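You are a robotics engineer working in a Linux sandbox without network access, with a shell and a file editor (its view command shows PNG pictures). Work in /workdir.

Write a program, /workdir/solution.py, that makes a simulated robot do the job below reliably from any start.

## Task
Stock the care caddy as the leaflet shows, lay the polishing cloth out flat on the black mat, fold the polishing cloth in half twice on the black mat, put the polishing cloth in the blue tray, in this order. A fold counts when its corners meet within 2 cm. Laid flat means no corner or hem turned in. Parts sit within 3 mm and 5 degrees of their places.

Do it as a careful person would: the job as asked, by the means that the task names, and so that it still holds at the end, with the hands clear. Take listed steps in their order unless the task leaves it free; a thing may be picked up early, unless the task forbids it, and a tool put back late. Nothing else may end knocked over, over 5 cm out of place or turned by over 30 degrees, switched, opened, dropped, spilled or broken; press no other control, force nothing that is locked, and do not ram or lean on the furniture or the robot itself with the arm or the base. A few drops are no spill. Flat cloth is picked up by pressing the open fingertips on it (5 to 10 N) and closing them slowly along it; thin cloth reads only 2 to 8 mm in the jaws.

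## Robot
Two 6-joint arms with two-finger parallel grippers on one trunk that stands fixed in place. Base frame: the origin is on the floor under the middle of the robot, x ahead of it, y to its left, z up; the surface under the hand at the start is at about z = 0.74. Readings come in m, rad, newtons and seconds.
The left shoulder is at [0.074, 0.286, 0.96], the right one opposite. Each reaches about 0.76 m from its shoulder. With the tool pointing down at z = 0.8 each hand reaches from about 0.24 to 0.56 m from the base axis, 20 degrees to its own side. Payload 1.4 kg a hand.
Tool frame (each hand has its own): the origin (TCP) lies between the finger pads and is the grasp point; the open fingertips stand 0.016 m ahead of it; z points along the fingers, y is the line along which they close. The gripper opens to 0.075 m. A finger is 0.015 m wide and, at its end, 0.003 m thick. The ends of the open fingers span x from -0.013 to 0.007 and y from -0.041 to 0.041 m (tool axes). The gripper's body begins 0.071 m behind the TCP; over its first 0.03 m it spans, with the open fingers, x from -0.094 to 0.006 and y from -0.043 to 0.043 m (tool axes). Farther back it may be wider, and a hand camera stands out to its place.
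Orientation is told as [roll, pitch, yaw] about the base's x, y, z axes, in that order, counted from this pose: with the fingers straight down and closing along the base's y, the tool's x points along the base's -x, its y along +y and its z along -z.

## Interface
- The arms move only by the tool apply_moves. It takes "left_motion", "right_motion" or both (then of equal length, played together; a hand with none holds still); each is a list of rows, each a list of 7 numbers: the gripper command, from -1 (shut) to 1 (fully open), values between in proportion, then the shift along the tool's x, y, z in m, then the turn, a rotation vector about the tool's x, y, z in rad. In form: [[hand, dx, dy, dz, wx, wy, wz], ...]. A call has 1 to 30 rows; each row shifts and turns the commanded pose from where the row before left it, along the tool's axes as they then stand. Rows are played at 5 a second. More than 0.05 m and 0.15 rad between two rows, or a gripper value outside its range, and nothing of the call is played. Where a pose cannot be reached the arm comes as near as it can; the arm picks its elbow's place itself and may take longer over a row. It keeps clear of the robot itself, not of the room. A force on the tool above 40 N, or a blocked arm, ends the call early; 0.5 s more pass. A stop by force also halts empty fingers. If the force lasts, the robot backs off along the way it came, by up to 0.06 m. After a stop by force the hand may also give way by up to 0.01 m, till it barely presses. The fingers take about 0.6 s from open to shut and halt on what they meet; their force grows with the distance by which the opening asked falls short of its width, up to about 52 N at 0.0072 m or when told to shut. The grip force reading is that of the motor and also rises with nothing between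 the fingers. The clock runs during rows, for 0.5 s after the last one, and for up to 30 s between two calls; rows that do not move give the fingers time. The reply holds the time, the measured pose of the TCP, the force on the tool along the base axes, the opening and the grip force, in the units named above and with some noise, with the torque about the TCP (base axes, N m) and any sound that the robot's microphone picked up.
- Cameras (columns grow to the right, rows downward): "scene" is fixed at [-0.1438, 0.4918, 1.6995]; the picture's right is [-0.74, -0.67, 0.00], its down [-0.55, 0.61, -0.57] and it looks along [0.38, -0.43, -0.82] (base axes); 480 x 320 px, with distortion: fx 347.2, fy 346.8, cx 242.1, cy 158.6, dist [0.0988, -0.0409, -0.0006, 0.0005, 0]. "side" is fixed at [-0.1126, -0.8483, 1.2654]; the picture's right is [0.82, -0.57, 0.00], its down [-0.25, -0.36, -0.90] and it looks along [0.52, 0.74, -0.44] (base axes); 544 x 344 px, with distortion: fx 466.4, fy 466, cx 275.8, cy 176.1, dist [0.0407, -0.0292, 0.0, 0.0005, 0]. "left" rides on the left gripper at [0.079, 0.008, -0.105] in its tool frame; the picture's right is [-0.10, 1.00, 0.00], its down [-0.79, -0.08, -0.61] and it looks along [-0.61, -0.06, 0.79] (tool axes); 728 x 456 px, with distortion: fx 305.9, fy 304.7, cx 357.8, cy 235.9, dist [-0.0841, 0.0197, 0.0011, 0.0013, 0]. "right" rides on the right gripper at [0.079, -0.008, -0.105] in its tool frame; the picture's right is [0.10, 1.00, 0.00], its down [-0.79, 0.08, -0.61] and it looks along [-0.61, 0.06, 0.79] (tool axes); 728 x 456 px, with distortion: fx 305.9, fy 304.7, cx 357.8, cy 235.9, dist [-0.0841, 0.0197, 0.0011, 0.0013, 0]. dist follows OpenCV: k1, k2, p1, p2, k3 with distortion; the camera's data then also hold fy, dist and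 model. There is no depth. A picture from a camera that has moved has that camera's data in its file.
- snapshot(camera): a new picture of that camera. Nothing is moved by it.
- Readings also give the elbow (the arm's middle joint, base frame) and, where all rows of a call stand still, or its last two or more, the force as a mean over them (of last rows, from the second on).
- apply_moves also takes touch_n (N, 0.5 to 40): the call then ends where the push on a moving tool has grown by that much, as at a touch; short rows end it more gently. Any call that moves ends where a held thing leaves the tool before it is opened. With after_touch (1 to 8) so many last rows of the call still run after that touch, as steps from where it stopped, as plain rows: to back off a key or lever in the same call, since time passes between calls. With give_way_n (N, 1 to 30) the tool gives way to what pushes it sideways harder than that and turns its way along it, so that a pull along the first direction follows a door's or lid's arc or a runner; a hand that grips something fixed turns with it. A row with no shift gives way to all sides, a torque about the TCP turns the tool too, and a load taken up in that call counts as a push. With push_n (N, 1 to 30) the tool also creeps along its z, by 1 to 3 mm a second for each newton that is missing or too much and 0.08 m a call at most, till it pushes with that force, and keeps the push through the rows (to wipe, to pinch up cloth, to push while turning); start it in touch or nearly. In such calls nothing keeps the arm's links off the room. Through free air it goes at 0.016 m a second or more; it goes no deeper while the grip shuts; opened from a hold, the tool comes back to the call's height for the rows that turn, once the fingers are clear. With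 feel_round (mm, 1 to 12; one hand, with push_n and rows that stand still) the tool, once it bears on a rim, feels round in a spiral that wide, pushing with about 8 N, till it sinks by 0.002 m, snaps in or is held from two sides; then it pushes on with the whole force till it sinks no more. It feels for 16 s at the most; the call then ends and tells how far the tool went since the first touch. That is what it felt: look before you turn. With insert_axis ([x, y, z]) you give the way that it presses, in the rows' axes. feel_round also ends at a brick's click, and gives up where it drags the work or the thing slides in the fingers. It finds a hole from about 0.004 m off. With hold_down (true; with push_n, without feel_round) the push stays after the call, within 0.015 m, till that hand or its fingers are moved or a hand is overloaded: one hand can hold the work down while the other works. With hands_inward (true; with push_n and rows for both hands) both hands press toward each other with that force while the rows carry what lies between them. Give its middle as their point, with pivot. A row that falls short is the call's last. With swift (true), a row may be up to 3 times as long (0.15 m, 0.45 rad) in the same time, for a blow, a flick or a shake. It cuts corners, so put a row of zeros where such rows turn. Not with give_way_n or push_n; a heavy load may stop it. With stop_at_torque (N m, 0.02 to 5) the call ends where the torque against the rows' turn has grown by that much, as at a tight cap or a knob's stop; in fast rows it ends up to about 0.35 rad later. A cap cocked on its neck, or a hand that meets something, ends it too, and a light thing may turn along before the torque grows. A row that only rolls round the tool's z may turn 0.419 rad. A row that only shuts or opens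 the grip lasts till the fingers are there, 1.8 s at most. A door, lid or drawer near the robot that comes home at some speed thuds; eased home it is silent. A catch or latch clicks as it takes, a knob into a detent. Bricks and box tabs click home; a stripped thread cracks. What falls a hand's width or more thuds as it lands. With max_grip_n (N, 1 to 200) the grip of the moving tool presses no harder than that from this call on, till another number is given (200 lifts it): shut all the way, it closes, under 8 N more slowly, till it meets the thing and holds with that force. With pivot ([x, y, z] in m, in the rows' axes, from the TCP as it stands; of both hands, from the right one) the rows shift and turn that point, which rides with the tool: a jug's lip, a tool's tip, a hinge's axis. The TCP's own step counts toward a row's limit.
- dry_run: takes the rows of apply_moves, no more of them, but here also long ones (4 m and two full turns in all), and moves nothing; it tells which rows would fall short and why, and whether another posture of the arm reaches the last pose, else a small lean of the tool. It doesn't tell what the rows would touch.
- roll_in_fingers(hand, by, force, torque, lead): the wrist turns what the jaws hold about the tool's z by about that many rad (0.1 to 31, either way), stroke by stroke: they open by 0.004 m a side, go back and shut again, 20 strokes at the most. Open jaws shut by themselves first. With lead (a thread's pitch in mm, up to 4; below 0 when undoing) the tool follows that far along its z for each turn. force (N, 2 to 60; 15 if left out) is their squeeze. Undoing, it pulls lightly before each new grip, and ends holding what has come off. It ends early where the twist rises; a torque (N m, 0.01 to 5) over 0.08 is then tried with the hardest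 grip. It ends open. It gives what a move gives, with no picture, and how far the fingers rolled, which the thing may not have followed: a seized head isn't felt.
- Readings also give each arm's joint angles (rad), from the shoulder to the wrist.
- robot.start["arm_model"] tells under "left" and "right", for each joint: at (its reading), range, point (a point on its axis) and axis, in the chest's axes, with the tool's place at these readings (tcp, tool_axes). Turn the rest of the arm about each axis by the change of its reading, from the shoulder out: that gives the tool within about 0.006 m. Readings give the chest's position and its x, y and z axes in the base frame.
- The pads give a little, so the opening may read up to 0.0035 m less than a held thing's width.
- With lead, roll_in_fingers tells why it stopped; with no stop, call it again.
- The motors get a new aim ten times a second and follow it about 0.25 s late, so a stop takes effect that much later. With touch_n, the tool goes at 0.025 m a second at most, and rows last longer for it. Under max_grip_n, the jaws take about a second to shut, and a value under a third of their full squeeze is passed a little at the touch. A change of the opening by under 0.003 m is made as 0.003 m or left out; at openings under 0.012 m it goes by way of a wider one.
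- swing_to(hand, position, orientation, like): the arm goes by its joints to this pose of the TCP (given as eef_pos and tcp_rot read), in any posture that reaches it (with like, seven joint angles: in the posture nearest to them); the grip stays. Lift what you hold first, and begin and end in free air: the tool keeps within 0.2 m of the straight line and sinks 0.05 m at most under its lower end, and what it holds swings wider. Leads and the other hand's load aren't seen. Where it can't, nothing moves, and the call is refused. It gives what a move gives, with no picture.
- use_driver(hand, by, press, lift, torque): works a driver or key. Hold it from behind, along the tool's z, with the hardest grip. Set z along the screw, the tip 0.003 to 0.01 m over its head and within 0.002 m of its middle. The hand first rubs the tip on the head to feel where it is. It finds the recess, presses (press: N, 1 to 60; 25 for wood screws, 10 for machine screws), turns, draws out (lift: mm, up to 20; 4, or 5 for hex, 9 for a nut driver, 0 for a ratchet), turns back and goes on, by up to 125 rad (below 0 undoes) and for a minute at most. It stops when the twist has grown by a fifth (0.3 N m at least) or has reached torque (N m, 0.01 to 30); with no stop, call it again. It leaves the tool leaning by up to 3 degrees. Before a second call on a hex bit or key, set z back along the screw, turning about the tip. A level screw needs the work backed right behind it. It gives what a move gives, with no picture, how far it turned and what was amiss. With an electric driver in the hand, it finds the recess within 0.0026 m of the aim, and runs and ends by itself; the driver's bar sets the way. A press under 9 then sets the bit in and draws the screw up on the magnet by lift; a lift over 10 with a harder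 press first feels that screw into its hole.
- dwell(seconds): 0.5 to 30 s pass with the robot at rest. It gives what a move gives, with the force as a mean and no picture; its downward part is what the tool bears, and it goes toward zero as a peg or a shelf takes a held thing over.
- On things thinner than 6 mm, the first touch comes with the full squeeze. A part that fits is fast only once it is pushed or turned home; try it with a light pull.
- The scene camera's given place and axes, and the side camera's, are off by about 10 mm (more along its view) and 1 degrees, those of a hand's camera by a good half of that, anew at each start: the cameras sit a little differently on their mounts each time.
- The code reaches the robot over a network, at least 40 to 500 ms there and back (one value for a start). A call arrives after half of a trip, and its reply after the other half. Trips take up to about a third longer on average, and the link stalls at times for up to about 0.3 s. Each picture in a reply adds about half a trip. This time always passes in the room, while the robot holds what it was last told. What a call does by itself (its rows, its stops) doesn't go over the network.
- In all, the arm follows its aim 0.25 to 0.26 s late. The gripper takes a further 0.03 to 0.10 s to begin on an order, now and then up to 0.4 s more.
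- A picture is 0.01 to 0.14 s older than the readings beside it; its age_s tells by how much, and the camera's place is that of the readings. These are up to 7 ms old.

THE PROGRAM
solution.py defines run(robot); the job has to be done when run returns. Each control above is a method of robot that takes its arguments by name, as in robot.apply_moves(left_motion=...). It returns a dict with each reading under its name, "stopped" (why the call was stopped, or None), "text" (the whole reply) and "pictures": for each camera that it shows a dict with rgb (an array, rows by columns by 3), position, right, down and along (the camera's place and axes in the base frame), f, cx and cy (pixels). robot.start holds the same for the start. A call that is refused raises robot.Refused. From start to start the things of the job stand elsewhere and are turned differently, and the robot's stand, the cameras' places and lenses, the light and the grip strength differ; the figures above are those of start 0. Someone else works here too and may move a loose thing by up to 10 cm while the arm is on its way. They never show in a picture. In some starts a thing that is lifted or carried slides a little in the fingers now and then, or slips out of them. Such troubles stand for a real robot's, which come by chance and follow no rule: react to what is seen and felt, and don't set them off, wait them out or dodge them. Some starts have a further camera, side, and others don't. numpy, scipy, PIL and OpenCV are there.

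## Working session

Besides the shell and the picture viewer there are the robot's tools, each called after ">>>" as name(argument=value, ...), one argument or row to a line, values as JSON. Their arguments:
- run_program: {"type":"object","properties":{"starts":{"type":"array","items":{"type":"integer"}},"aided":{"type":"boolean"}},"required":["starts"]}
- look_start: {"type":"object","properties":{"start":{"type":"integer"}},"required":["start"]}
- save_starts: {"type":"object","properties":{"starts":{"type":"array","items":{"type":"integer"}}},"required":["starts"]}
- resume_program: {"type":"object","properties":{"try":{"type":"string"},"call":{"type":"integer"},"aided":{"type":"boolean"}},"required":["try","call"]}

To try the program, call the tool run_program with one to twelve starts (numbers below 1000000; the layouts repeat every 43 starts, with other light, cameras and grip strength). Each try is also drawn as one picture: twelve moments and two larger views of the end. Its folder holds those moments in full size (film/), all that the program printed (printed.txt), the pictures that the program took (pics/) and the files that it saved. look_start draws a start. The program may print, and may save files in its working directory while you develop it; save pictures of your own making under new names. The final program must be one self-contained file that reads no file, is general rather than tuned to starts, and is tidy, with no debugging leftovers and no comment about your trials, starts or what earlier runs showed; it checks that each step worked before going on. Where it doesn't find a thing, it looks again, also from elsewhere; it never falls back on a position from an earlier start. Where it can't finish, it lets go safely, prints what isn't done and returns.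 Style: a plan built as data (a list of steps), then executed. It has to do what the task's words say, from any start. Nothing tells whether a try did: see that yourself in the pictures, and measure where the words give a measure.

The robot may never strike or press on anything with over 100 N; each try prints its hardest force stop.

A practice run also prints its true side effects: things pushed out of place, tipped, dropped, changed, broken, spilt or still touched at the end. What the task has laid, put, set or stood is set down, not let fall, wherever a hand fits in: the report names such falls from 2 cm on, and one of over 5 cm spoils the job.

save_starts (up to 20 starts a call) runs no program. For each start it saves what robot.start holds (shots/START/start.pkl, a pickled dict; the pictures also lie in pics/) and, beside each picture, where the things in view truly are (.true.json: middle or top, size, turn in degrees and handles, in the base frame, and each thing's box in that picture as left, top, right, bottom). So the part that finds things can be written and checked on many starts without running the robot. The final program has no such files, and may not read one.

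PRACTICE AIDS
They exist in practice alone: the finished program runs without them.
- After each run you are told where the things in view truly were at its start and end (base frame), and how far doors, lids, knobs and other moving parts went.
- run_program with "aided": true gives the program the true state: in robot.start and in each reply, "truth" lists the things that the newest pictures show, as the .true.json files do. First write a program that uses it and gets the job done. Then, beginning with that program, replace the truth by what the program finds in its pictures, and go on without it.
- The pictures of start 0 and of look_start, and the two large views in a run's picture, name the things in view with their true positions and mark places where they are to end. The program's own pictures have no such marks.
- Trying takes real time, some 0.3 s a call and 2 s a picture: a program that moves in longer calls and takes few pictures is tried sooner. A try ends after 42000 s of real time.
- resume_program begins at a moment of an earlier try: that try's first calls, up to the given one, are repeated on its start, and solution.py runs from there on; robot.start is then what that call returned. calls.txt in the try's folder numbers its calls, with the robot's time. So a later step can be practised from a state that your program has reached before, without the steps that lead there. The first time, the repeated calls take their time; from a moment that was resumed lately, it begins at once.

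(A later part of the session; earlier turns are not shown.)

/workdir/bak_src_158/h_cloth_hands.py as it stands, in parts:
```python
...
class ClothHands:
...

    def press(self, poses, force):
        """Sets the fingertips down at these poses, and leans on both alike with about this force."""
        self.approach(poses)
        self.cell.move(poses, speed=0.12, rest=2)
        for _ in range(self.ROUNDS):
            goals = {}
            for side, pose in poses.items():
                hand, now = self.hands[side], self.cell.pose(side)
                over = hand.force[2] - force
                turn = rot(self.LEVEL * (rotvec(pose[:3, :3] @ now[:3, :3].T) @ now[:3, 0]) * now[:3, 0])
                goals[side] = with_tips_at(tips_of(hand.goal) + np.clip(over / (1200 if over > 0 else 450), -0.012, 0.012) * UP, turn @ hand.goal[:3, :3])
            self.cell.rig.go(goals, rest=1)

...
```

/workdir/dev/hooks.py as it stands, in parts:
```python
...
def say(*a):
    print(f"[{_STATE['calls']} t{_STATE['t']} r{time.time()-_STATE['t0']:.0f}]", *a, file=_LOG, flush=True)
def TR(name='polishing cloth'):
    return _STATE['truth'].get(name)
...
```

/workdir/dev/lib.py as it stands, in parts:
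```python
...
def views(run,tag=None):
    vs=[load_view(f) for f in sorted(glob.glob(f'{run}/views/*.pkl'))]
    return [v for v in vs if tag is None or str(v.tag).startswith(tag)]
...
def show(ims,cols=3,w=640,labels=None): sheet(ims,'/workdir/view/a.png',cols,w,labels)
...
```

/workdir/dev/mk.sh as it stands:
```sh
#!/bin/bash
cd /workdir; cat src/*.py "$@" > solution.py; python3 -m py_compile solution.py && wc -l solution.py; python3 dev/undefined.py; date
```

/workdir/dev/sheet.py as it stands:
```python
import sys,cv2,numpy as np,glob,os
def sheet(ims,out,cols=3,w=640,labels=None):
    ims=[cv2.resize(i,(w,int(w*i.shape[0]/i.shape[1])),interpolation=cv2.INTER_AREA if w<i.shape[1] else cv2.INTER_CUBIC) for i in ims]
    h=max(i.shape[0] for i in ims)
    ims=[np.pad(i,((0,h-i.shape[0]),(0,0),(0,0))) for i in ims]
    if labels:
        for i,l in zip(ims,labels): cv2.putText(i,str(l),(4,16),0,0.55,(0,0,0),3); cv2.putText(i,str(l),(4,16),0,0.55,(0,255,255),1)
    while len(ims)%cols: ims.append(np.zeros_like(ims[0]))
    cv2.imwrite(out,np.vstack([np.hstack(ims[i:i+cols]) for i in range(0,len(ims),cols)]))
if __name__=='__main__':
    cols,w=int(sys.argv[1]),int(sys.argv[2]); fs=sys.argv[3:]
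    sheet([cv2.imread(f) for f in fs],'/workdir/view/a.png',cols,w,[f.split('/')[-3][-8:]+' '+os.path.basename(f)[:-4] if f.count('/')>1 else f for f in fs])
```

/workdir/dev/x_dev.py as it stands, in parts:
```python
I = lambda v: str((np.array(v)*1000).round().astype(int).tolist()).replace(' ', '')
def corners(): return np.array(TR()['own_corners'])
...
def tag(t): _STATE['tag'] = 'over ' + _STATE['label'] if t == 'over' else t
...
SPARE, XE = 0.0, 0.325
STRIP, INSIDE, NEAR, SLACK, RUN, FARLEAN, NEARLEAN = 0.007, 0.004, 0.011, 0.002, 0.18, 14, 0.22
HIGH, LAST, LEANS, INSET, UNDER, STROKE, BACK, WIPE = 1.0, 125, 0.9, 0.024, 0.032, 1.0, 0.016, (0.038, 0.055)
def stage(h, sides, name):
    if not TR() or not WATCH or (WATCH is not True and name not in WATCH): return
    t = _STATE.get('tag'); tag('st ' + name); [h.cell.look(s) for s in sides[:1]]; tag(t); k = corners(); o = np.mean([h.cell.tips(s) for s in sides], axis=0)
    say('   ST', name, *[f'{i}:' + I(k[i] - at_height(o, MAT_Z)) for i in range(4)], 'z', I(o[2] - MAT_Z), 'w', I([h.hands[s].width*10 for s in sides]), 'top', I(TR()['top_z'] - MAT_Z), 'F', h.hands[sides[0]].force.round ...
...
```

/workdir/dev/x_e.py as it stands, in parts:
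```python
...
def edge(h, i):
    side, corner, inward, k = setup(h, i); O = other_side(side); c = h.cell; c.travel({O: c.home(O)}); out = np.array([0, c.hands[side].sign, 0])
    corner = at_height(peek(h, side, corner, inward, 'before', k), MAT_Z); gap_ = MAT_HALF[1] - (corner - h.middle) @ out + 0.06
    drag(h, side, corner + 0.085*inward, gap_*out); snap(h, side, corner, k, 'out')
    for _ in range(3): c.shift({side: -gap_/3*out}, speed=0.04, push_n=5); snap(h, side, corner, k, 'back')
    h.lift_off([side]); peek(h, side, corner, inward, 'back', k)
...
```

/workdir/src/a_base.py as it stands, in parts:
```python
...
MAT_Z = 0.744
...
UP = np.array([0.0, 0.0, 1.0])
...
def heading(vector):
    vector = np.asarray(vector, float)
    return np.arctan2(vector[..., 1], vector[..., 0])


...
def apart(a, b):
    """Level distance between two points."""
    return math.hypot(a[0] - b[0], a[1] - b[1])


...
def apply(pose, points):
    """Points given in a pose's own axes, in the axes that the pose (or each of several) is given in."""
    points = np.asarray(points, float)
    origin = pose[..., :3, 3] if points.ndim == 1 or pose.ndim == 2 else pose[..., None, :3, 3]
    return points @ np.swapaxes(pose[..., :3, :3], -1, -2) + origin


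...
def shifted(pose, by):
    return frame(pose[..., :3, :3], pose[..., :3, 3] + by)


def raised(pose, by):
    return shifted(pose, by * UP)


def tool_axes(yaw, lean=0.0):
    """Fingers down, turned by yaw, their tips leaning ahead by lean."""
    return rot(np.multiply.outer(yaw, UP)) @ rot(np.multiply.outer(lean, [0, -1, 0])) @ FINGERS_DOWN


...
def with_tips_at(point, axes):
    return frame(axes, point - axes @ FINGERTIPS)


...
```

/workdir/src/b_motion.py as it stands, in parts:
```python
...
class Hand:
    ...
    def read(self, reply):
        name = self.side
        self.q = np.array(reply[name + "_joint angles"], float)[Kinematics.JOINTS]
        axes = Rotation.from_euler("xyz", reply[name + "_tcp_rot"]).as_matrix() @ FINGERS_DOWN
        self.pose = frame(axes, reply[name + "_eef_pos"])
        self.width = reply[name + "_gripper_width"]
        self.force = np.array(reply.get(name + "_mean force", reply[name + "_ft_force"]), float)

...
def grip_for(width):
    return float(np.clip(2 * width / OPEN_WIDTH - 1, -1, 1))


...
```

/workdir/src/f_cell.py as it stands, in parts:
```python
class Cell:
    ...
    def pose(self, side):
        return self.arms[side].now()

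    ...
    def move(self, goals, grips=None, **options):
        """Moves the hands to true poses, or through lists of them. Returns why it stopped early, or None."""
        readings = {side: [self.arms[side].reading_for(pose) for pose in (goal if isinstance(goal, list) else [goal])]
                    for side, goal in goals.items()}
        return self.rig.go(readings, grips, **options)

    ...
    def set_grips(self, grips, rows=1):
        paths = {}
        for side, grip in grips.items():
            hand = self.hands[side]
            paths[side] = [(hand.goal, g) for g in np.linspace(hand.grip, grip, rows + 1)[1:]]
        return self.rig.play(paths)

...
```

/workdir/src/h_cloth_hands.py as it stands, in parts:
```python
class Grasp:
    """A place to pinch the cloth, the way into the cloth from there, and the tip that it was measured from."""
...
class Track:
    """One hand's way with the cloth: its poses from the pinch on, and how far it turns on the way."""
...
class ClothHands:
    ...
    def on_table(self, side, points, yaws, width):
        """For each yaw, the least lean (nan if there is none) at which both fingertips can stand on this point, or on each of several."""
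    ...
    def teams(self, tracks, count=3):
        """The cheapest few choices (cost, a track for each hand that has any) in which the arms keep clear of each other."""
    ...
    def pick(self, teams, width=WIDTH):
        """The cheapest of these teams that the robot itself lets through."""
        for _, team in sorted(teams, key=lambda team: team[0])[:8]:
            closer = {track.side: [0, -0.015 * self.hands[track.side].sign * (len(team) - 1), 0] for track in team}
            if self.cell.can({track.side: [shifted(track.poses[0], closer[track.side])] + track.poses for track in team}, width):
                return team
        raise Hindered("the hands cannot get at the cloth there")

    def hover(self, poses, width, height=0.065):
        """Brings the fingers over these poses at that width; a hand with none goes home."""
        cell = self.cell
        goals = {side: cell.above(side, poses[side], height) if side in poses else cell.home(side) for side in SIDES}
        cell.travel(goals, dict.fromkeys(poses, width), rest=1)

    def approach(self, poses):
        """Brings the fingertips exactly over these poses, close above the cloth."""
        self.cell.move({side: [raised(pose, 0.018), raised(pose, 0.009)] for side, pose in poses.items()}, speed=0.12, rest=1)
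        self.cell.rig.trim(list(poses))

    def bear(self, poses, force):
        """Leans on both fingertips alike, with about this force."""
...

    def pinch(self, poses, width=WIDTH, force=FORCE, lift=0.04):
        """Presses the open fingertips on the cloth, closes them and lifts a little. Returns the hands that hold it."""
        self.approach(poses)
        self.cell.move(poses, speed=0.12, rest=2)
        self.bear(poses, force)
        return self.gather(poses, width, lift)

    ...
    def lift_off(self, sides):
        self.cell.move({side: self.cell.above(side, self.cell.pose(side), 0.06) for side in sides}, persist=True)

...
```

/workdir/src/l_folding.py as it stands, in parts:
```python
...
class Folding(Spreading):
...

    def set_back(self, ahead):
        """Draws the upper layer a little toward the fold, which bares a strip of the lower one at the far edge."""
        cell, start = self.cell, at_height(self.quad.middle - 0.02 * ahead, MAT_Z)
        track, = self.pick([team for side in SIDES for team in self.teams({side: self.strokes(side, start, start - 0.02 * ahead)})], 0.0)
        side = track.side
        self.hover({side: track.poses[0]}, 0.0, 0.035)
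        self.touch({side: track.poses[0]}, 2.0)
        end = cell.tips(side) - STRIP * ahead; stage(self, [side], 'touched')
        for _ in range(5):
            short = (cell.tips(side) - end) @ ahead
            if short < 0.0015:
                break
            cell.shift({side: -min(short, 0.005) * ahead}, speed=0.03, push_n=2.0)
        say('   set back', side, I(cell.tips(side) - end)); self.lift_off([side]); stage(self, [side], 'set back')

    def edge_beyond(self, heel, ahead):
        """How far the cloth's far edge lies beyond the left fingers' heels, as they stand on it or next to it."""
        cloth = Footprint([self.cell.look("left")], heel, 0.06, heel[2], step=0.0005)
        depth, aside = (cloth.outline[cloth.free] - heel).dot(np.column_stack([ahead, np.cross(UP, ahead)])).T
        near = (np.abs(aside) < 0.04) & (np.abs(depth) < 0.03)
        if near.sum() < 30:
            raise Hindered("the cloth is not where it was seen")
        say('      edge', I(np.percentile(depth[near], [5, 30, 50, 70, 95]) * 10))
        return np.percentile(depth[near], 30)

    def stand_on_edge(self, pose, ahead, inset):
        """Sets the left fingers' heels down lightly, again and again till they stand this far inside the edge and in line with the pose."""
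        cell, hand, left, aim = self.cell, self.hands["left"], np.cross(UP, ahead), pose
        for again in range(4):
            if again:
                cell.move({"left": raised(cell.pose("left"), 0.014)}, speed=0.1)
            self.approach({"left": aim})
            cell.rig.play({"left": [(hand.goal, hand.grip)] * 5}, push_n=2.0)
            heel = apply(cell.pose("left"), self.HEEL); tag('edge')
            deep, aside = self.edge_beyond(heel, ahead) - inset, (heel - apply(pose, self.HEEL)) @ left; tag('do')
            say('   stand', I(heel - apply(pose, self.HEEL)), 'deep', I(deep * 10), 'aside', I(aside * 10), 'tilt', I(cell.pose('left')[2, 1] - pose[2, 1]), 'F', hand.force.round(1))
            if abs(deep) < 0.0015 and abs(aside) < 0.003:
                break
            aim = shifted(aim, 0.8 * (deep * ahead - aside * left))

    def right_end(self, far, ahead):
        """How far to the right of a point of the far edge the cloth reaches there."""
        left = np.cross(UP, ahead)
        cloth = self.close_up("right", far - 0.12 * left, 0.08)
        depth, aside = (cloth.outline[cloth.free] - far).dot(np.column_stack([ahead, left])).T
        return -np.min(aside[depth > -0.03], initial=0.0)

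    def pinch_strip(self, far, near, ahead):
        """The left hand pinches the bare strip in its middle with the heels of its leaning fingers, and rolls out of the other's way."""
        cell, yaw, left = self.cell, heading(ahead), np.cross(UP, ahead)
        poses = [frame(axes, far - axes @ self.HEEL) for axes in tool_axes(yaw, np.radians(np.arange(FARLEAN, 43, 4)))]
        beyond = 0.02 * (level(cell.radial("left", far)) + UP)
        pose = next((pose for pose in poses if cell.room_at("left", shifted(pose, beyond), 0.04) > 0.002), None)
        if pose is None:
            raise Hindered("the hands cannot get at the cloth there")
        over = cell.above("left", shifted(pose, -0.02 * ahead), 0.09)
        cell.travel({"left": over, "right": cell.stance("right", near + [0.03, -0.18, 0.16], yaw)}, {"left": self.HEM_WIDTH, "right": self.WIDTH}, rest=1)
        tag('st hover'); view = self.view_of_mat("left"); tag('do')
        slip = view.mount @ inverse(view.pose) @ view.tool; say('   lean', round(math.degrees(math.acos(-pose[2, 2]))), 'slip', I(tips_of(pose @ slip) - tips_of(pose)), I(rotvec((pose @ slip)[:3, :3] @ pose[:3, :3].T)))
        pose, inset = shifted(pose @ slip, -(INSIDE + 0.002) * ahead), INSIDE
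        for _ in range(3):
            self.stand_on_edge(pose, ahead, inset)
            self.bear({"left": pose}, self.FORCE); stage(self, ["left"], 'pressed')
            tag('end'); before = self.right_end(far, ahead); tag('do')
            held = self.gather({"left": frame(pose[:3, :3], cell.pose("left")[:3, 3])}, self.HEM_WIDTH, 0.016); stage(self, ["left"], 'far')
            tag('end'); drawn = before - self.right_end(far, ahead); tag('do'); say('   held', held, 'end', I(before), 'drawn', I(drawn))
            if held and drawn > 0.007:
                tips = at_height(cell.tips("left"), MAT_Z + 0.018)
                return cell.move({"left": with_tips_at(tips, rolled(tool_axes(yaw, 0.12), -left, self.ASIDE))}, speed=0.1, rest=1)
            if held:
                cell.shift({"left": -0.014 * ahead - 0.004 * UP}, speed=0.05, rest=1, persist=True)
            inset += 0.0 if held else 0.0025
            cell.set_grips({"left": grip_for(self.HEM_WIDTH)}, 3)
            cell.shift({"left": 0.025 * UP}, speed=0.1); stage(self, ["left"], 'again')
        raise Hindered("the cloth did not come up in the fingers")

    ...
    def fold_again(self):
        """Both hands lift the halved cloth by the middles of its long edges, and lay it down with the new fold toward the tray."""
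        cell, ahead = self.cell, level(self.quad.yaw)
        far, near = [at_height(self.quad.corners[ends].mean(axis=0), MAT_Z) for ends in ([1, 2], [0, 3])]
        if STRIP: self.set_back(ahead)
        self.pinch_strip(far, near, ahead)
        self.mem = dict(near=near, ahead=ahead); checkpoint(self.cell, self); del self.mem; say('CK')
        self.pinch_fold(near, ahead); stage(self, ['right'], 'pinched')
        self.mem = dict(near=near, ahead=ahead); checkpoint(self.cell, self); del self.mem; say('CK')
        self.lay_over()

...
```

```bash
cd /workdir && cp -r src bak_src_160 && ./py - <<'E'
import re
p='src/l_folding.py'; s=open(p).read()
a=s.index("    def set_back("); b=s.index("    def edge_beyond(")
s=s[:a]+'''    def set_back(self, point, ahead, width=0.055):
        """Rucks the upper layer up a little between the fingers, which bares a strip of the lower one at the far edge."""
        yaws = heading(ahead) + np.array([-1, 1]) * math.pi / 2
        tracks = [Track(side, Grasp(point, ahead), abs(lean), [with_tips_at(point, tool_axes(yaw, lean))])
                  for side in SIDES for yaw, lean in zip(yaws, self.on_table(side, point, yaws, width)) if np.isfinite(lean)]
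        track, = self.pick([team for track in tracks for team in self.teams({track.side: [track]})], width)
        poses = {track.side: track.poses[0]}
        self.hover(poses, width, 0.04)
        self.press(poses, self.FORCE); stage(self, list(poses), 'touched')
        self.cell.set_grips(dict.fromkeys(poses, grip_for(width - STRIP)), 3)
        self.lift_off(poses); stage(self, list(poses), 'set back')

'''+s[b:]
a=s.index("    def stand_on_edge("); b=s.index("    def right_end(")
s=s[:a]+'''    def stand_on_edge(self, pose, ahead, inset):
        """Sets the left fingers' heels down lightly, again and again till they stand this far inside the edge and in line with the pose."""
        cell, left, aim = self.cell, np.cross(UP, ahead), pose
        for _ in range(5):
            cell.move({"left": [raised(aim, 0.024), raised(aim, -0.001)]}, speed=0.1, rest=1)
            heel = apply(cell.pose("left"), self.HEEL); tag('edge')
            deep, aside = self.edge_beyond(heel, ahead) - inset, (heel - apply(pose, self.HEEL)) @ left; tag('do')
            say('   stand', I(heel - apply(pose, self.HEEL)), 'deep', I(deep * 10), 'aside', I(aside * 10), 'tilt', I(cell.pose('left')[2, 1] - pose[2, 1]), 'F', self.hands['left'].force.round(1))
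            high = max(heel[2] - MAT_Z - 0.0045, 0.0) * (self.hands["left"].force[2] < 1.5)
            if abs(deep) < 0.002 and abs(aside) < 0.004 and not high:
                break
            aim = shifted(aim, 0.8 * (deep * ahead - aside * left) - 1.5 * high * UP)

'''+s[b:]
s=s.replace("        if STRIP: self.set_back(ahead)\n","        self.set_back(near + AT * ahead, ahead)\n")
s=s.replace("aside[depth > -0.03]","aside[depth > -0.02]")
s=s.replace("before = self.right_end(far, ahead); tag('do')","before = self.right_end(far, ahead); k0 = span(self); tag('do')")
s=s.replace("say('   held', held, 'end', I(before), 'drawn', I(drawn))\n            if held and drawn > 0.007:","k1 = span(self); say('   held', held, 'end', I(before), 'drawn', I(drawn), 'true', I(k0 - k1))\n            if held and (drawn > 0.006 if not TR() else (k0 - k1).min() > 0.012):")
open(p,'w').write(s)
p='src/h_cloth_hands.py'; s=open(p).read()
s=s.replace('''    def pinch(self, poses, width=WIDTH, force=FORCE, lift=0.04):
        """Presses the open fingertips on the cloth, closes them and lifts a little. Returns the hands that hold it."""
        self.approach(poses)
        self.cell.move(poses, speed=0.12, rest=2)
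        self.bear(poses, force)
''','''    def press(self, poses, force):
        self.approach(poses)
        self.cell.move(poses, speed=0.12, rest=2)
        self.bear(poses, force)

    def pinch(self, poses, width=WIDTH, force=FORCE, lift=0.04):
        """Presses the open fingertips on the cloth, closes them and lifts a little. Returns the hands that hold it."""
        self.press(poses, force)
''')
open(p,'w').write(s)
p='dev/x_dev.py'; s=open(p).read()
s=s.replace("STRIP, INSIDE, NEAR, SLACK, RUN, FARLEAN, NEARLEAN = 0.007, 0.004,","AT = 0.052\ndef span(h):\n    if not TR(): return np.zeros(2)\n    k = corners(); o = np.argsort(k[:, 1]); pairs = [(a, b) for a in o[:2] for b in o[2:] if (a - b) % 2]\n    return np.array([apart(k[a], k[b]) for a, b in pairs][:2])\nSTRIP, INSIDE, NEAR, SLACK, RUN, FARLEAN, NEARLEAN = 0.012, 0.005,")
open(p,'w').write(s)
E
grep -n "def span" -A4 dev/x_dev.py; cat dev/hooks.py | cut -c1-220; cat dev/x_smoke.py | cut -c1-250
```

```text
76:def span(h):
77-    if not TR(): return np.zeros(2)
78-    k = corners(); o = np.argsort(k[:, 1]); pairs = [(a, b) for a in o[:2] for b in o[2:] if (a - b) % 2]
79-    return np.array([apart(k[a], k[b]) for a, b in pairs][:2])
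80-STRIP, INSIDE, NEAR, SLACK, RUN, FARLEAN, NEARLEAN = 0.012, 0.005, 0.011, 0.002, 0.18, 14, 0.22

# ---------------- development hooks ----------------
import pickle, time, os, sys, traceback
np.set_printoptions(precision=3, suppress=True, linewidth=200)
_LOG = open('log.txt', 'w')
_STATE = dict(calls=0, truth={}, t0=time.time(), shots=0, t=0, label='G', was='')
def say(*a):
    print(f"[{_STATE['calls']} t{_STATE['t']} r{time.time()-_STATE['t0']:.0f}]", *a, file=_LOG, flush=True)
def TR(name='polishing cloth'):
    return _STATE['truth'].get(name)
class Spy:
    def __init__(self, robot):
        self._r = robot; self.start = robot.start; self.Refused = robot.Refused
        _STATE['truth'].update({t['name']: t for t in robot.start.get('truth', [])})
    def __getattr__(self, name):
        f = getattr(self._r, name)
        def call(**kw):
            r = f(**kw); _STATE['calls'] += 1; _STATE['t'] = r.get('t', _STATE['t'])
            _STATE['truth'].update({t['name']: t for t in r.get('truth', [])})
            odd = {k: v for k, v in r.items() if k not in ('text', 'truth', 'pictures', 't', 'taken') and not k.startswith(('left_', 'right_', 'chest')) and 'joints allow' not in k and k != 'stops so far' and v is not No
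            if odd and name != 'dry_run': say('   note', name, {k: v for k, v in kw.items() if 'motion' not in k}, str(odd)[:330])
            if name == 'dry_run' and 'short' in r['text']: print(_STATE['calls'], 'DRY', {k: v for k, v in odd.items()}, file=_CALLS, flush=True)
            return r
        return call
    def __getstate__(self): return dict(start=self.start)
    def __setstate__(self, d): self.__dict__.update(d); self._r = None
_look = Cell.look
def _spy_look(self, side, *a, **k):
    v = _look(self, side, *a, **k); _STATE['shots'] += 1
    os.makedirs('views', exist_ok=True)
    v.name = f"{_STATE['calls']:03d}_{side}"
    d = {k: x for k, x in v.__dict__.items() if k not in ('images', 'hidden', 'rgb')}
    d['png'] = cv2.imencode('.png', v.rgb)[1]; d['hid'] = np.packbits(v.hidden); d['truth'] = dict(_STATE['truth']); d['tag'] = _STATE.get('tag')
    d['tools'] = {s: self.pose(s) for s in SIDES}; d['widths'] = {s: self.hands[s].width for s in SIDES}; d['mat'] = None if self.mat is None else self.mat.place
    pickle.dump(d, open(f'views/{v.name}.pkl', 'wb'))
    return v
Cell.look = _spy_look
def tag(t): _STATE['tag'] = t
_CALLS = open('calls.log', 'w')
_take = Rig.take
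def _spy_take(self, reply):
    r = _take(self, reply); c = _STATE.get('cell')
    if c: print(_STATE['calls'], _STATE['t'], sys._getframe(2).f_code.co_name, *[f"{s[0]} tips {((c.tips(s) - MAT_Z*UP)*1000).round().astype(int).tolist()} aim {((h.aim - h.pose)[:3, 3]*1000).round().astype(int).tolist()
    return r
Rig.take = _spy_take
_cell = Cell.__init__
def _spy_cell(self, robot): _cell(self, robot); _STATE['cell'] = self
Cell.__init__ = _spy_cell
def smoke(robot):
    cell = Cell(robot); plan = make_plan(cell); global _WORDS; _WORDS = ['cloth']; first_step(plan); h = _STATE['cloth']
    def put(c, a, b):
        _STATE['fake'] = np.array(c[:2]) + np.array([[-a, -b], [a, -b], [a, b], [-a, b]]); tag('over'); h.find(); say(I(h.quad.size), I(h.quad.middle))
    h.find_tray = lambda: None; m = h.best_place(); put(m, .143, .143); h.fold_once()
    c = [max(h.middle[0] - 0.135, 0.31) + 0.06, m[1]]; put(c, .073, .143); h.fold_again()
    put([c[0], c[1] - 0.07], .073, .073); h.put_away(); say('OK')
_run = smoke
```

```bash
cd /workdir && sed -i 's/for a in o\[:2\] for b in o\[2:\] if/for a in sorted(o[:2]) for b in o[2:] if/' dev/x_dev.py && dev/mk.sh dev/hooks.py dev/x_dev.py dev/x_smoke.py && ./py dev/fake.py 5 2500 2>&1 | tail -12 | cut -c1-250; dev/mk.sh dev/hooks.py dev/x_dev.py && echo "161 153_start5 146 look('F');h.fold_again();look('G');h.put_away();look('T')" >> dev/resume.txt
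```

```text
2969 solution.py
undefined: []
unknown self attrs: ['__dict__']
/workdir/dev/fake.py:35: DeprecationWarning: Arrays of 2-dimensional vectors are deprecated. Use arrays of 3-dimensional vectors instead. (deprecated in NumPy 2.0)
  k=np.array(S._STATE['fake']); im[np.all([np.cross(b-a,P[...,:2]-a)>0 for a,b in zip(k,np.roll(k,-1,0))],axis=0)]=(240,200,90)
[17 t16.2 r4] [281,284] [380,-63,747]
[31 t28.6 r5]    ST pinched 0:[74,134,0] 1:[74,-146,0] 2:[-146,-146,0] 3:[-146,134,0] z 26 w [30,30] top 59 F [1. 0. 1.]
[33 t35.2 r5]    ST lay9 0:[144,126,0] 1:[144,-154,0] 2:[-76,-154,0] 3:[-76,126,0] z 5 w [30,30] top 59 F [1. 0. 1.]
[39 t41.4 r6] [145,287] [370,-64,747]
[49 t52.2 r6]    ST touched 0:[109,136,0] 1:[109,-144,0] 2:[-111,-144,0] 3:[-111,136,0] z -28 w [550] top 59 F [1. 0. 1.]
[52 t54.4 r6]    ST set back 0:[104,136,0] 1:[104,-144,0] 2:[-116,-144,0] 3:[-116,136,0] z 37 w [430] top 59 F [1. 0. 1.]
[54 t58.2 r6]    lean 18 slip [0,0,0] [0,0,0]
[56 t60.2 r6] CRASH File "/workdir/solution.py", line 2959, in run | File "/workdir/solution.py", line 2967, in smoke | File "/workdir/solution.py", line 2672, in fold_again | File "/workdir/solution.py", line 2636, in pinch_strip | File "/workdir/so
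[56 t60.2 r6] END

2961 solution.py
undefined: []
unknown self attrs: ['__dict__']
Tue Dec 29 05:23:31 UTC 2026
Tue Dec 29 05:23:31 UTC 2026
```

>>> resume_program(
  try="153_start5",
  call=146,
  aided=true,
)

```text
start 5: the program ran to its end; ended at 411 s after 77 calls; force stops 0; side effects: none; picture: runs/161_start5/film.png
truly, at the start (base frame, m): floor oil bottle middle [0.219, -0.456, 0.79], turned -174.0 degrees; beeswax jar middle [0.288, -0.432, 0.76], turned 9.0 degrees; felt buffer middle [0.3, -0.551, 0.764], turned -9.0 degrees; light stain pot middle [0.24, -0.352, 0.763], turned -49.0 degrees; dark stain pot middle [0.279, -0.297, 0.763], turned -172.0 degrees; polishing cloth middle [0.47, 0.301, 0.76], its own corners [[0.431, 0.285, 0.741], [0.487, 0.192, 0.741], [0.421, 0.252, 0.747], [0.538, 0.385, 0.743]], 22% lying open; black mat top [0.353, -0.07, 0.744], turned -90.0 degrees; tray top [0.283, 0.285, 0.744], turned -92.0 degrees; care caddy middle [0.423, -0.395, 0.753], turned -90.0 degrees; blue tray middle [0.283, 0.285, 0.75], turned -92.0 degrees; leaflet middle [0.679, -0.193, 0.873], turned -100.0 degrees
truly, at the end (base frame, m): floor oil bottle middle [0.219, -0.456, 0.79], turned -174.0 degrees; beeswax jar middle [0.288, -0.432, 0.76], turned 9.0 degrees; felt buffer middle [0.3, -0.551, 0.764], turned -9.0 degrees; light stain pot middle [0.24, -0.352, 0.763], turned -49.0 degrees; dark stain pot middle [0.279, -0.297, 0.763], turned -172.0 degrees; polishing cloth middle [0.276, 0.291, 0.749], its own corners [[0.342, 0.218, 0.751], [0.341, 0.217, 0.745], [0.348, 0.235, 0.746], [0.346, 0.229, 0.755]], 27% lying open; black mat top [0.353, -0.07, 0.744], turned -90.0 degrees; tray top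 [0.283, 0.285, 0.744], turned -92.0 degrees; blue tray middle [0.283, 0.285, 0.75], turned -92.0 degrees; shipping label middle [0.323, 0.555, 0.815], turned -90.0 degrees; label feeder middle [0.349, 0.555, 0.777], turned -90.0 degrees; care caddy middle [0.423, -0.395, 0.753], turned -90.0 degrees; yellow plug middle [0.33, -0.68, 0.747], turned -90.0 degrees; yellow lead middle [0.231, -0.71, 0.743]; yellow plug middle [0.33, -0.74, 0.747], turned -90.0 degrees; gypsum cube middle [0.423, -0.748, 0.775], turned -90.0 degrees
```

```bash
cd /workdir; cut -c1-260 runs/161_start5/log.txt
```

```text
[149 t273.8 r7] STATE Fr open 0.52 area 0.0424 sides [146,290,143,290] fill 0.986 dent 1 yaw -0 box [147,292] mat 1 MEET {21:9,30:2} z [7,1,3,9] xy [[53,-148],[63,137],[54,137],[52,-149]]
[159 t290.0 r54]    ST touched 0:[73,-148,7] 1:[83,137,1] 2:[74,137,3] 3:[72,-149,9] z 5 w [550] top 13 F [ 2. -2.  6.]
[162 t294.7 r77]    ST set back 0:[71,-145,7] 1:[80,138,1] 2:[72,138,3] 3:[70,-145,9] z 67 w [414] top 13 F [-1.  2.  0.]
[164 t299.7 r83]    lean 22 slip [0,-1,1] [1,-4,7]
[166 t302.8 r90]       edge [-16,-15,-14,-8,-2]
[166 t302.8 r90]    stand [1,-2,5] deep -65 aside -18 tilt -4 F [-0.2 -0.3  0.1]
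[168 t305.6 r100]       edge [-20,-16,-14,-2,3]
[168 t305.6 r100]    stand [-3,-3,7] deep -66 aside -29 tilt -10 F [-0.3 -0.8  1.4]
[170 t308.3 r111]       edge [117,124,125,129,133]
[170 t308.3 r111]    stand [-9,1,3] deep 74 aside 6 tilt -2 F [-0.8  1.5  7.1]
[172 t311.1 r124]       edge [57,61,64,65,78]
[172 t311.1 r124]    stand [-1,0,3] deep 11 aside -4 tilt -11 F [-1.4  1.6  4.5]
[175 t314.6 r140]    ST pressed 0:[-20,-148,7] 1:[-2,137,1] 2:[-10,137,3] 3:[-21,-148,9] z 6 w [384] top 13 F [-2.  2.  4.]
[179 t320.2 r178]    ST far 0:[5,-130,7] 1:[17,117,1] 2:[12,118,3] 3:[6,-128,8] z 29 w [21] top 38 F [-1.  1. -1.]
[180 t320.2 r183]    held ['left'] end 148 drawn 12 true [38,39]
[181 t324.9 r208] CK
[183 t327.3 r227]    near [34,1,3] edge -17 ends 286 far ends [-133,-130] hand [112,-7,15]
[190 t343.7 r366]    ST pinched 0:[114,-134,5] 1:[125,106,1] 2:[120,106,3] 3:[115,-131,7] z 16 w [27] top 34 F [ 0. -1. -2.]
[190 t343.7 r366] CK
[190 t343.7 r366]     left [0, 0, 0, 0, 0, 0, 0, 0, 0]
[190 t343.7 r366]     right [0, 0, 0, 0, 0, 0, 0, 0, 0]
[192 t347.1 r391]    ST lay3 0:[114,-35,50] 1:[116,-15,43] 2:[102,8,44] 3:[125,-49,70] z 174 w [27] top 190 F [-0. -2.  0.]
[194 t352.0 r426]    ST lay9 0:[120,-133,4] 1:[113,-132,1] 2:[121,-113,1] 3:[122,-126,6] z 15 w [27] top 31 F [-0. -2.  2.]
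[201 t366.5 r469] STATE Gr open 0.27 area 0.0212 sides [142,151,147,141] fill 0.956 dent 2 yaw -1 box [149,149] mat 1 at [[-2,-6,7],[-3,-8,1],[5,13,3],[1,2,9]] MAX 22 xy 22
[205 t376.5 r483]    corner 2 [4,0,0] less truth ['[17,134,0]', '[21,145,-6]']
[208 t382.1 r492]    ST before 0:[47,-159,7] 1:[46,-160,1] 2:[54,-140,3] 3:[50,-151,9] z 24 w [447] top 21 F [-1.  0.  0.]
[210 t384.6 r502]    ST under 0:[50,-130,7] 1:[49,-131,1] 2:[57,-111,3] 3:[53,-123,9] z 22 w [447] top 22 F [-1.  1.  1.]
[213 t389.1 r530]    ST shut 0:[45,-132,7] 1:[44,-133,1] 2:[53,-113,3] 3:[48,-125,9] z 7 w [24] top 21 F [-1.  1.  2.]
[215 t393.3 r561]    ST rim 0:[65,-107,11] 1:[64,-109,3] 2:[70,-89,3] 3:[67,-95,13] z 56 w [24] top 73 F [ 1. -1. -0.]
[217 t396.8 r593]    ST in 0:[53,-138,7] 1:[52,-139,1] 2:[59,-121,2] 3:[57,-127,11] z 20 w [24] top 32 F [0. 0. 0.]
[223 t410.5 r671] STATE Tr open 0.27 area 0.0215 sides [143,149,146,145] fill 0.967 dent 2 yaw 1 box [148,150] mat 0 at [[-2,-7,7],[-3,-8,1],[4,10,2],[2,4,11]] MAX 19 xy 19 tray [76,80] mid [0,-4] top 0.768
[223 t410.5 r671] END
```

```bash
cd /workdir && cat dev/st.py | cut -c1-200; X="edge end" C=4 W=380 H=0.17 ./py dev/st.py 161_start5; sed -n 1,26p runs/161_start5/calls.log | cut -c1-200
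```

```text
"""st.py run_start ... : stage views and the last top view, one row a run"""
from lib import *
ims=[];labs=[];C=0
for r in sys.argv[1:]:
    vs=sorted(views(f'runs/{r}',''),key=lambda v:int(v.name.split('_')[0])); n=len(ims)
    for v in vs:
        if str(v.tag).startswith('st') and v.tag[3:] not in os.environ.get('X','').split():
            ims.append(marked(v)[::-1,::-1][:,136:592].copy()); labs.append(f"{r[:3]} {v.tag}")
    g=[v for v in vs if str(v.tag).startswith('over')]; g=[v for v in g if v.tag==g[-1].tag][-2:]
    ims.append(drawtop(g,g[-1].truth['polishing cloth']['centre'],float(os.environ.get('H',0.13)),tips=False)); labs.append(r); C=max(C,len(ims)-n)
show(ims,int(os.environ.get('C',C)),int(os.environ.get('W',240)),labs)
147 273.8 go l tips [307,141,317] aim [-2,2,5] F [0.6,0.7,0.6] w 75.0 tilt 119 | r tips [304,-272,318] aim [0,-2,3] F [-0.5,0.0,-1.0] w 75.0 tilt -255 |
151 280.6 go l tips [377,-45,42] aim [-74,188,276] F [-1.3,1.3,1.0] w 55.0 tilt 5 | r tips [270,-483,237] aim [27,198,78] F [1.7,-0.1,-0.5] w 75.0 tilt -6 |
152 282.2 go l tips [376,-44,10] aim [-2,-5,28] F [0.2,-0.1,0.6] w 55.0 tilt 3 | r tips [270,-483,238] aim [1,-3,-1] F [-0.2,1.1,-0.6] w 75.0 tilt -4 |
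153 283.4 trim l tips [374,-44,8] aim [-1,1,-5] F [1.6,-0.5,-0.3] w 55.0 tilt 0 | r tips [270,-483,238] aim [1,-3,-1] F [0.2,1.5,-0.5] w 75.0 tilt -4 |
154 284.5 trim l tips [372,-44,7] aim [-1,-1,2] F [0.2,0.1,-0.2] w 55.0 tilt -2 | r tips [270,-483,238] aim [1,-3,-1] F [-1.1,1.3,-0.9] w 75.0 tilt -4 |
155 285.7 trim l tips [376,-45,11] aim [-6,0,-6] F [-1.2,1.2,-0.3] w 55.0 tilt 2 | r tips [270,-483,238] aim [1,-2,-1] F [0.0,0.6,-0.2] w 75.0 tilt -4 |
156 287.3 go l tips [375,-45,5] aim [-1,1,2] F [0.3,-0.7,3.8] w 55.0 tilt -2 | r tips [270,-483,238] aim [1,-2,-1] F [-0.5,0.8,-0.4] w 75.0 tilt -4 |
157 288.6 go l tips [374,-45,5] aim [-2,4,-12] F [0.5,-0.8,6.3] w 55.0 tilt 0 | r tips [270,-483,238] aim [1,-2,-1] F [-0.4,1.3,-1.0] w 75.0 tilt -4 |
158 290.0 go l tips [374,-45,5] aim [-3,4,-18] F [1.5,-2.2,6.3] w 55.0 tilt 0 | r tips [270,-483,238] aim [1,-2,-1] F [-0.3,0.0,-0.8] w 75.0 tilt -4 |
160 293.0 set_grips l tips [375,-45,5] aim [-3,4,-20] F [0.3,-0.6,6.5] w 41.6 tilt 2 | r tips [270,-484,238] aim [1,-2,-1] F [-0.5,0.6,-0.1] w 75.0 tilt -4 |
161 294.7 go l tips [376,-47,67] aim [-5,6,-82] F [-1.2,2.5,0.0] w 41.4 tilt 0 | r tips [270,-484,238] aim [1,-2,-1] F [-0.3,0.3,-0.3] w 75.0 tilt -4 |
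163 299.7 go l tips [432,-47,88] aim [-52,-2,-14] F [1.9,-1.7,0.0] w 38.4 tilt 8 | r tips [352,-224,159] aim [-78,-251,77] F [0.5,-0.1,0.3] w 44.9 tilt 2 |
165 302.8 go l tips [466,-48,8] aim [-30,4,84] F [-0.2,-0.3,0.1] w 38.4 tilt -3 | r tips [351,-224,159] aim [-2,1,-4] F [0.0,-0.1,0.7] w 44.9 tilt 2 |
167 305.6 go l tips [462,-49,10] aim [1,6,-15] F [-0.3,-0.8,1.4] w 38.4 tilt -9 | r tips [351,-224,159] aim [-2,1,-4] F [-0.4,0.4,0.7] w 44.9 tilt 2 |
169 308.3 go l tips [456,-46,6] aim [0,2,-13] F [-0.8,1.5,7.1] w 38.4 tilt -1 | r tips [351,-223,159] aim [-2,1,-4] F [0.2,0.1,-1.3] w 44.9 tilt 2 |
171 311.1 go l tips [463,-47,6] aim [-13,6,-18] F [-1.4,1.6,4.5] w 38.4 tilt -10 | r tips [351,-223,158] aim [-1,1,-4] F [0.2,0.0,0.4] w 44.9 tilt 2 |
173 313.2 go l tips [464,-49,6] aim [-7,9,-18] F [-2.0,1.6,3.8] w 38.4 tilt -4 | r tips [351,-223,158] aim [-1,1,-4] F [0.5,-0.6,-0.1] w 44.9 tilt 2 |
174 314.6 go l tips [467,-51,6] aim [-7,6,-18] F [-2.1,1.9,4.4] w 38.4 tilt -8 | r tips [351,-223,158] aim [-1,1,-4] F [0.4,0.1,0.7] w 44.9 tilt 2 |
177 318.9 gather l tips [470,-53,6] aim [-8,6,-25] F [-1.4,1.5,4.7] w 2.1 tilt -17 | r tips [351,-223,158] aim [-1,0,-4] F [0.3,-0.2,0.2] w 44.9 tilt 2 |
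178 320.2 go l tips [469,-51,29] aim [-8,5,-48] F [-1.4,1.1,-0.7] w 2.1 tilt 3 | r tips [350,-223,158] aim [-1,0,-3] F [0.0,-0.3,-0.9] w 44.9 tilt 2 |
181 324.9 go l tips [468,-51,18] aim [-3,-15,14] F [-0.9,-0.8,0.5] w 2.0 tilt -810 | r tips [350,-223,158] aim [-1,0,-3] F [0.2,-0.4,0.1] w 44.9 tilt 0 |
182 327.3 go l tips [468,-51,18] aim [-2,2,-7] F [-0.6,0.0,0.5] w 2.0 tilt -810 | r tips [323,-43,65] aim [26,-172,92] F [-0.9,-0.1,0.6] w 44.9 tilt -3 |
184 330.1 go l tips [468,-50,18] aim [-2,2,-7] F [-1.7,0.6,0.1] w 2.0 tilt -810 | r tips [350,-44,9] aim [-24,4,55] F [0.1,0.0,0.2] w 44.9 tilt -6 |
185 331.6 go l tips [468,-50,18] aim [-2,2,-6] F [-0.4,0.1,0.2] w 2.0 tilt -810 | r tips [350,-44,5] aim [-4,-3,-2] F [-0.8,-0.8,6.6] w 44.9 tilt -6 |
186 333.0 go l tips [468,-50,18] aim [-2,2,-6] F [-0.8,0.6,0.7] w 2.0 tilt -810 | r tips [350,-44,5] aim [-4,-3,-11] F [-1.0,-1.2,7.3] w 44.9 tilt -1 |
187 334.4 go l tips [468,-50,18] aim [-2,2,-6] F [0.7,-0.9,0.8] w 2.0 tilt -810 | r tips [350,-44,5] aim [-4,-3,-11] F [-1.2,-0.2,5.6] w 44.9 tilt -1 |
```

View /workdir/view/a.png

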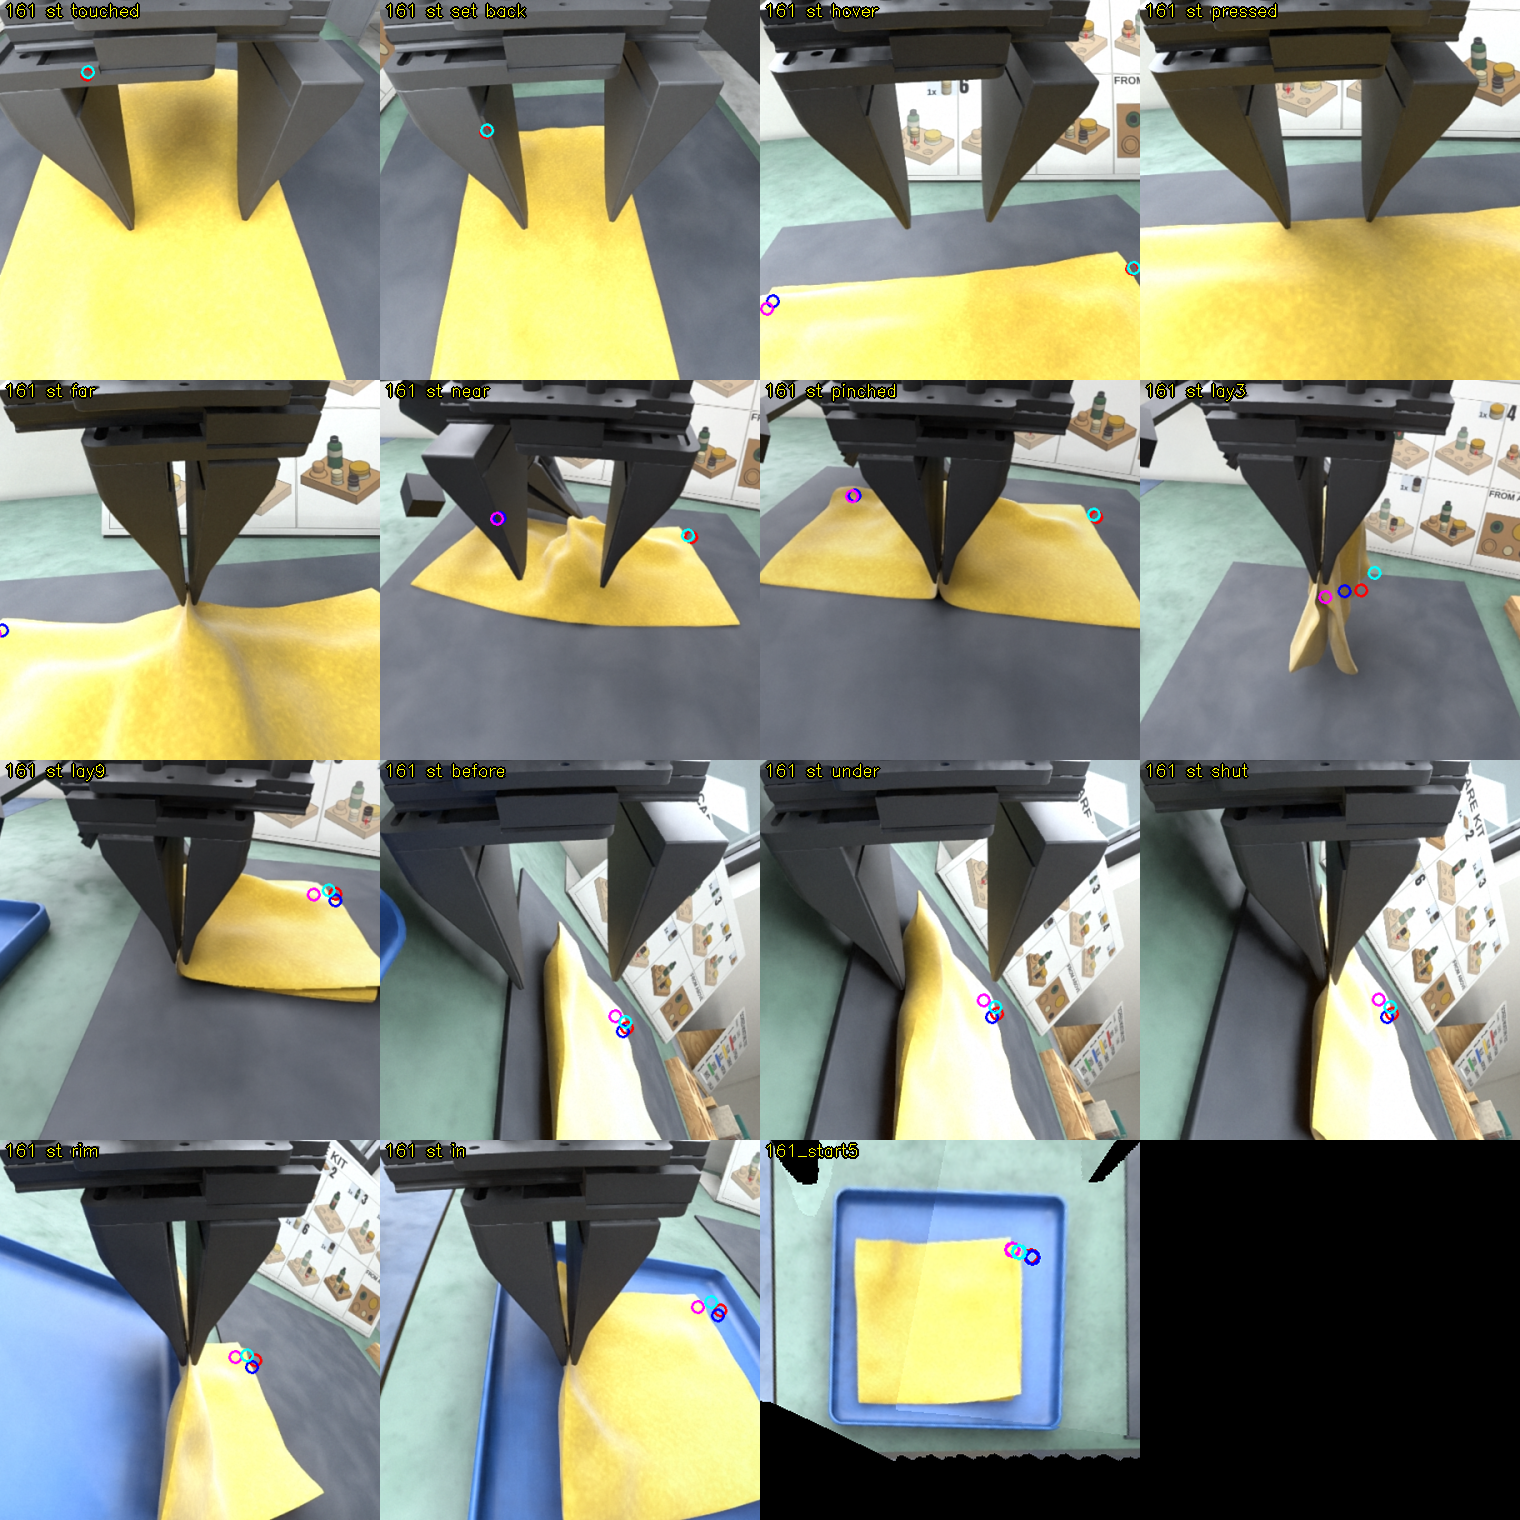

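```bash
cd /workdir && cat > dev/t1.py <<'E'
from lib import *
ims=[];labs=[]
for r in sys.argv[1:]:
    vs=sorted(views(f'runs/{r}',''),key=lambda v:int(v.name.split('_')[0]))
    for v in vs:
        if v.tag in ('st pressed','st far','st hover'):
            im=v.rgb[::-1,::-1]; c=im[200:340,264:464] if v.tag!='st hover' else im[250:390,264:464]
            g=c[...,2].astype(float); g=np.clip((g-np.percentile(g,35))/(np.percentile(g,85)-np.percentile(g,35)),0,1)*255
            ims.append(cv2.resize(c,None,fx=3,fy=3,interpolation=cv2.INTER_CUBIC)); labs.append(r+v.tag)
show(ims,3,600,labs)
E
./py dev/t1.py 161_start5 160_start5
```

```text
(no output)
```

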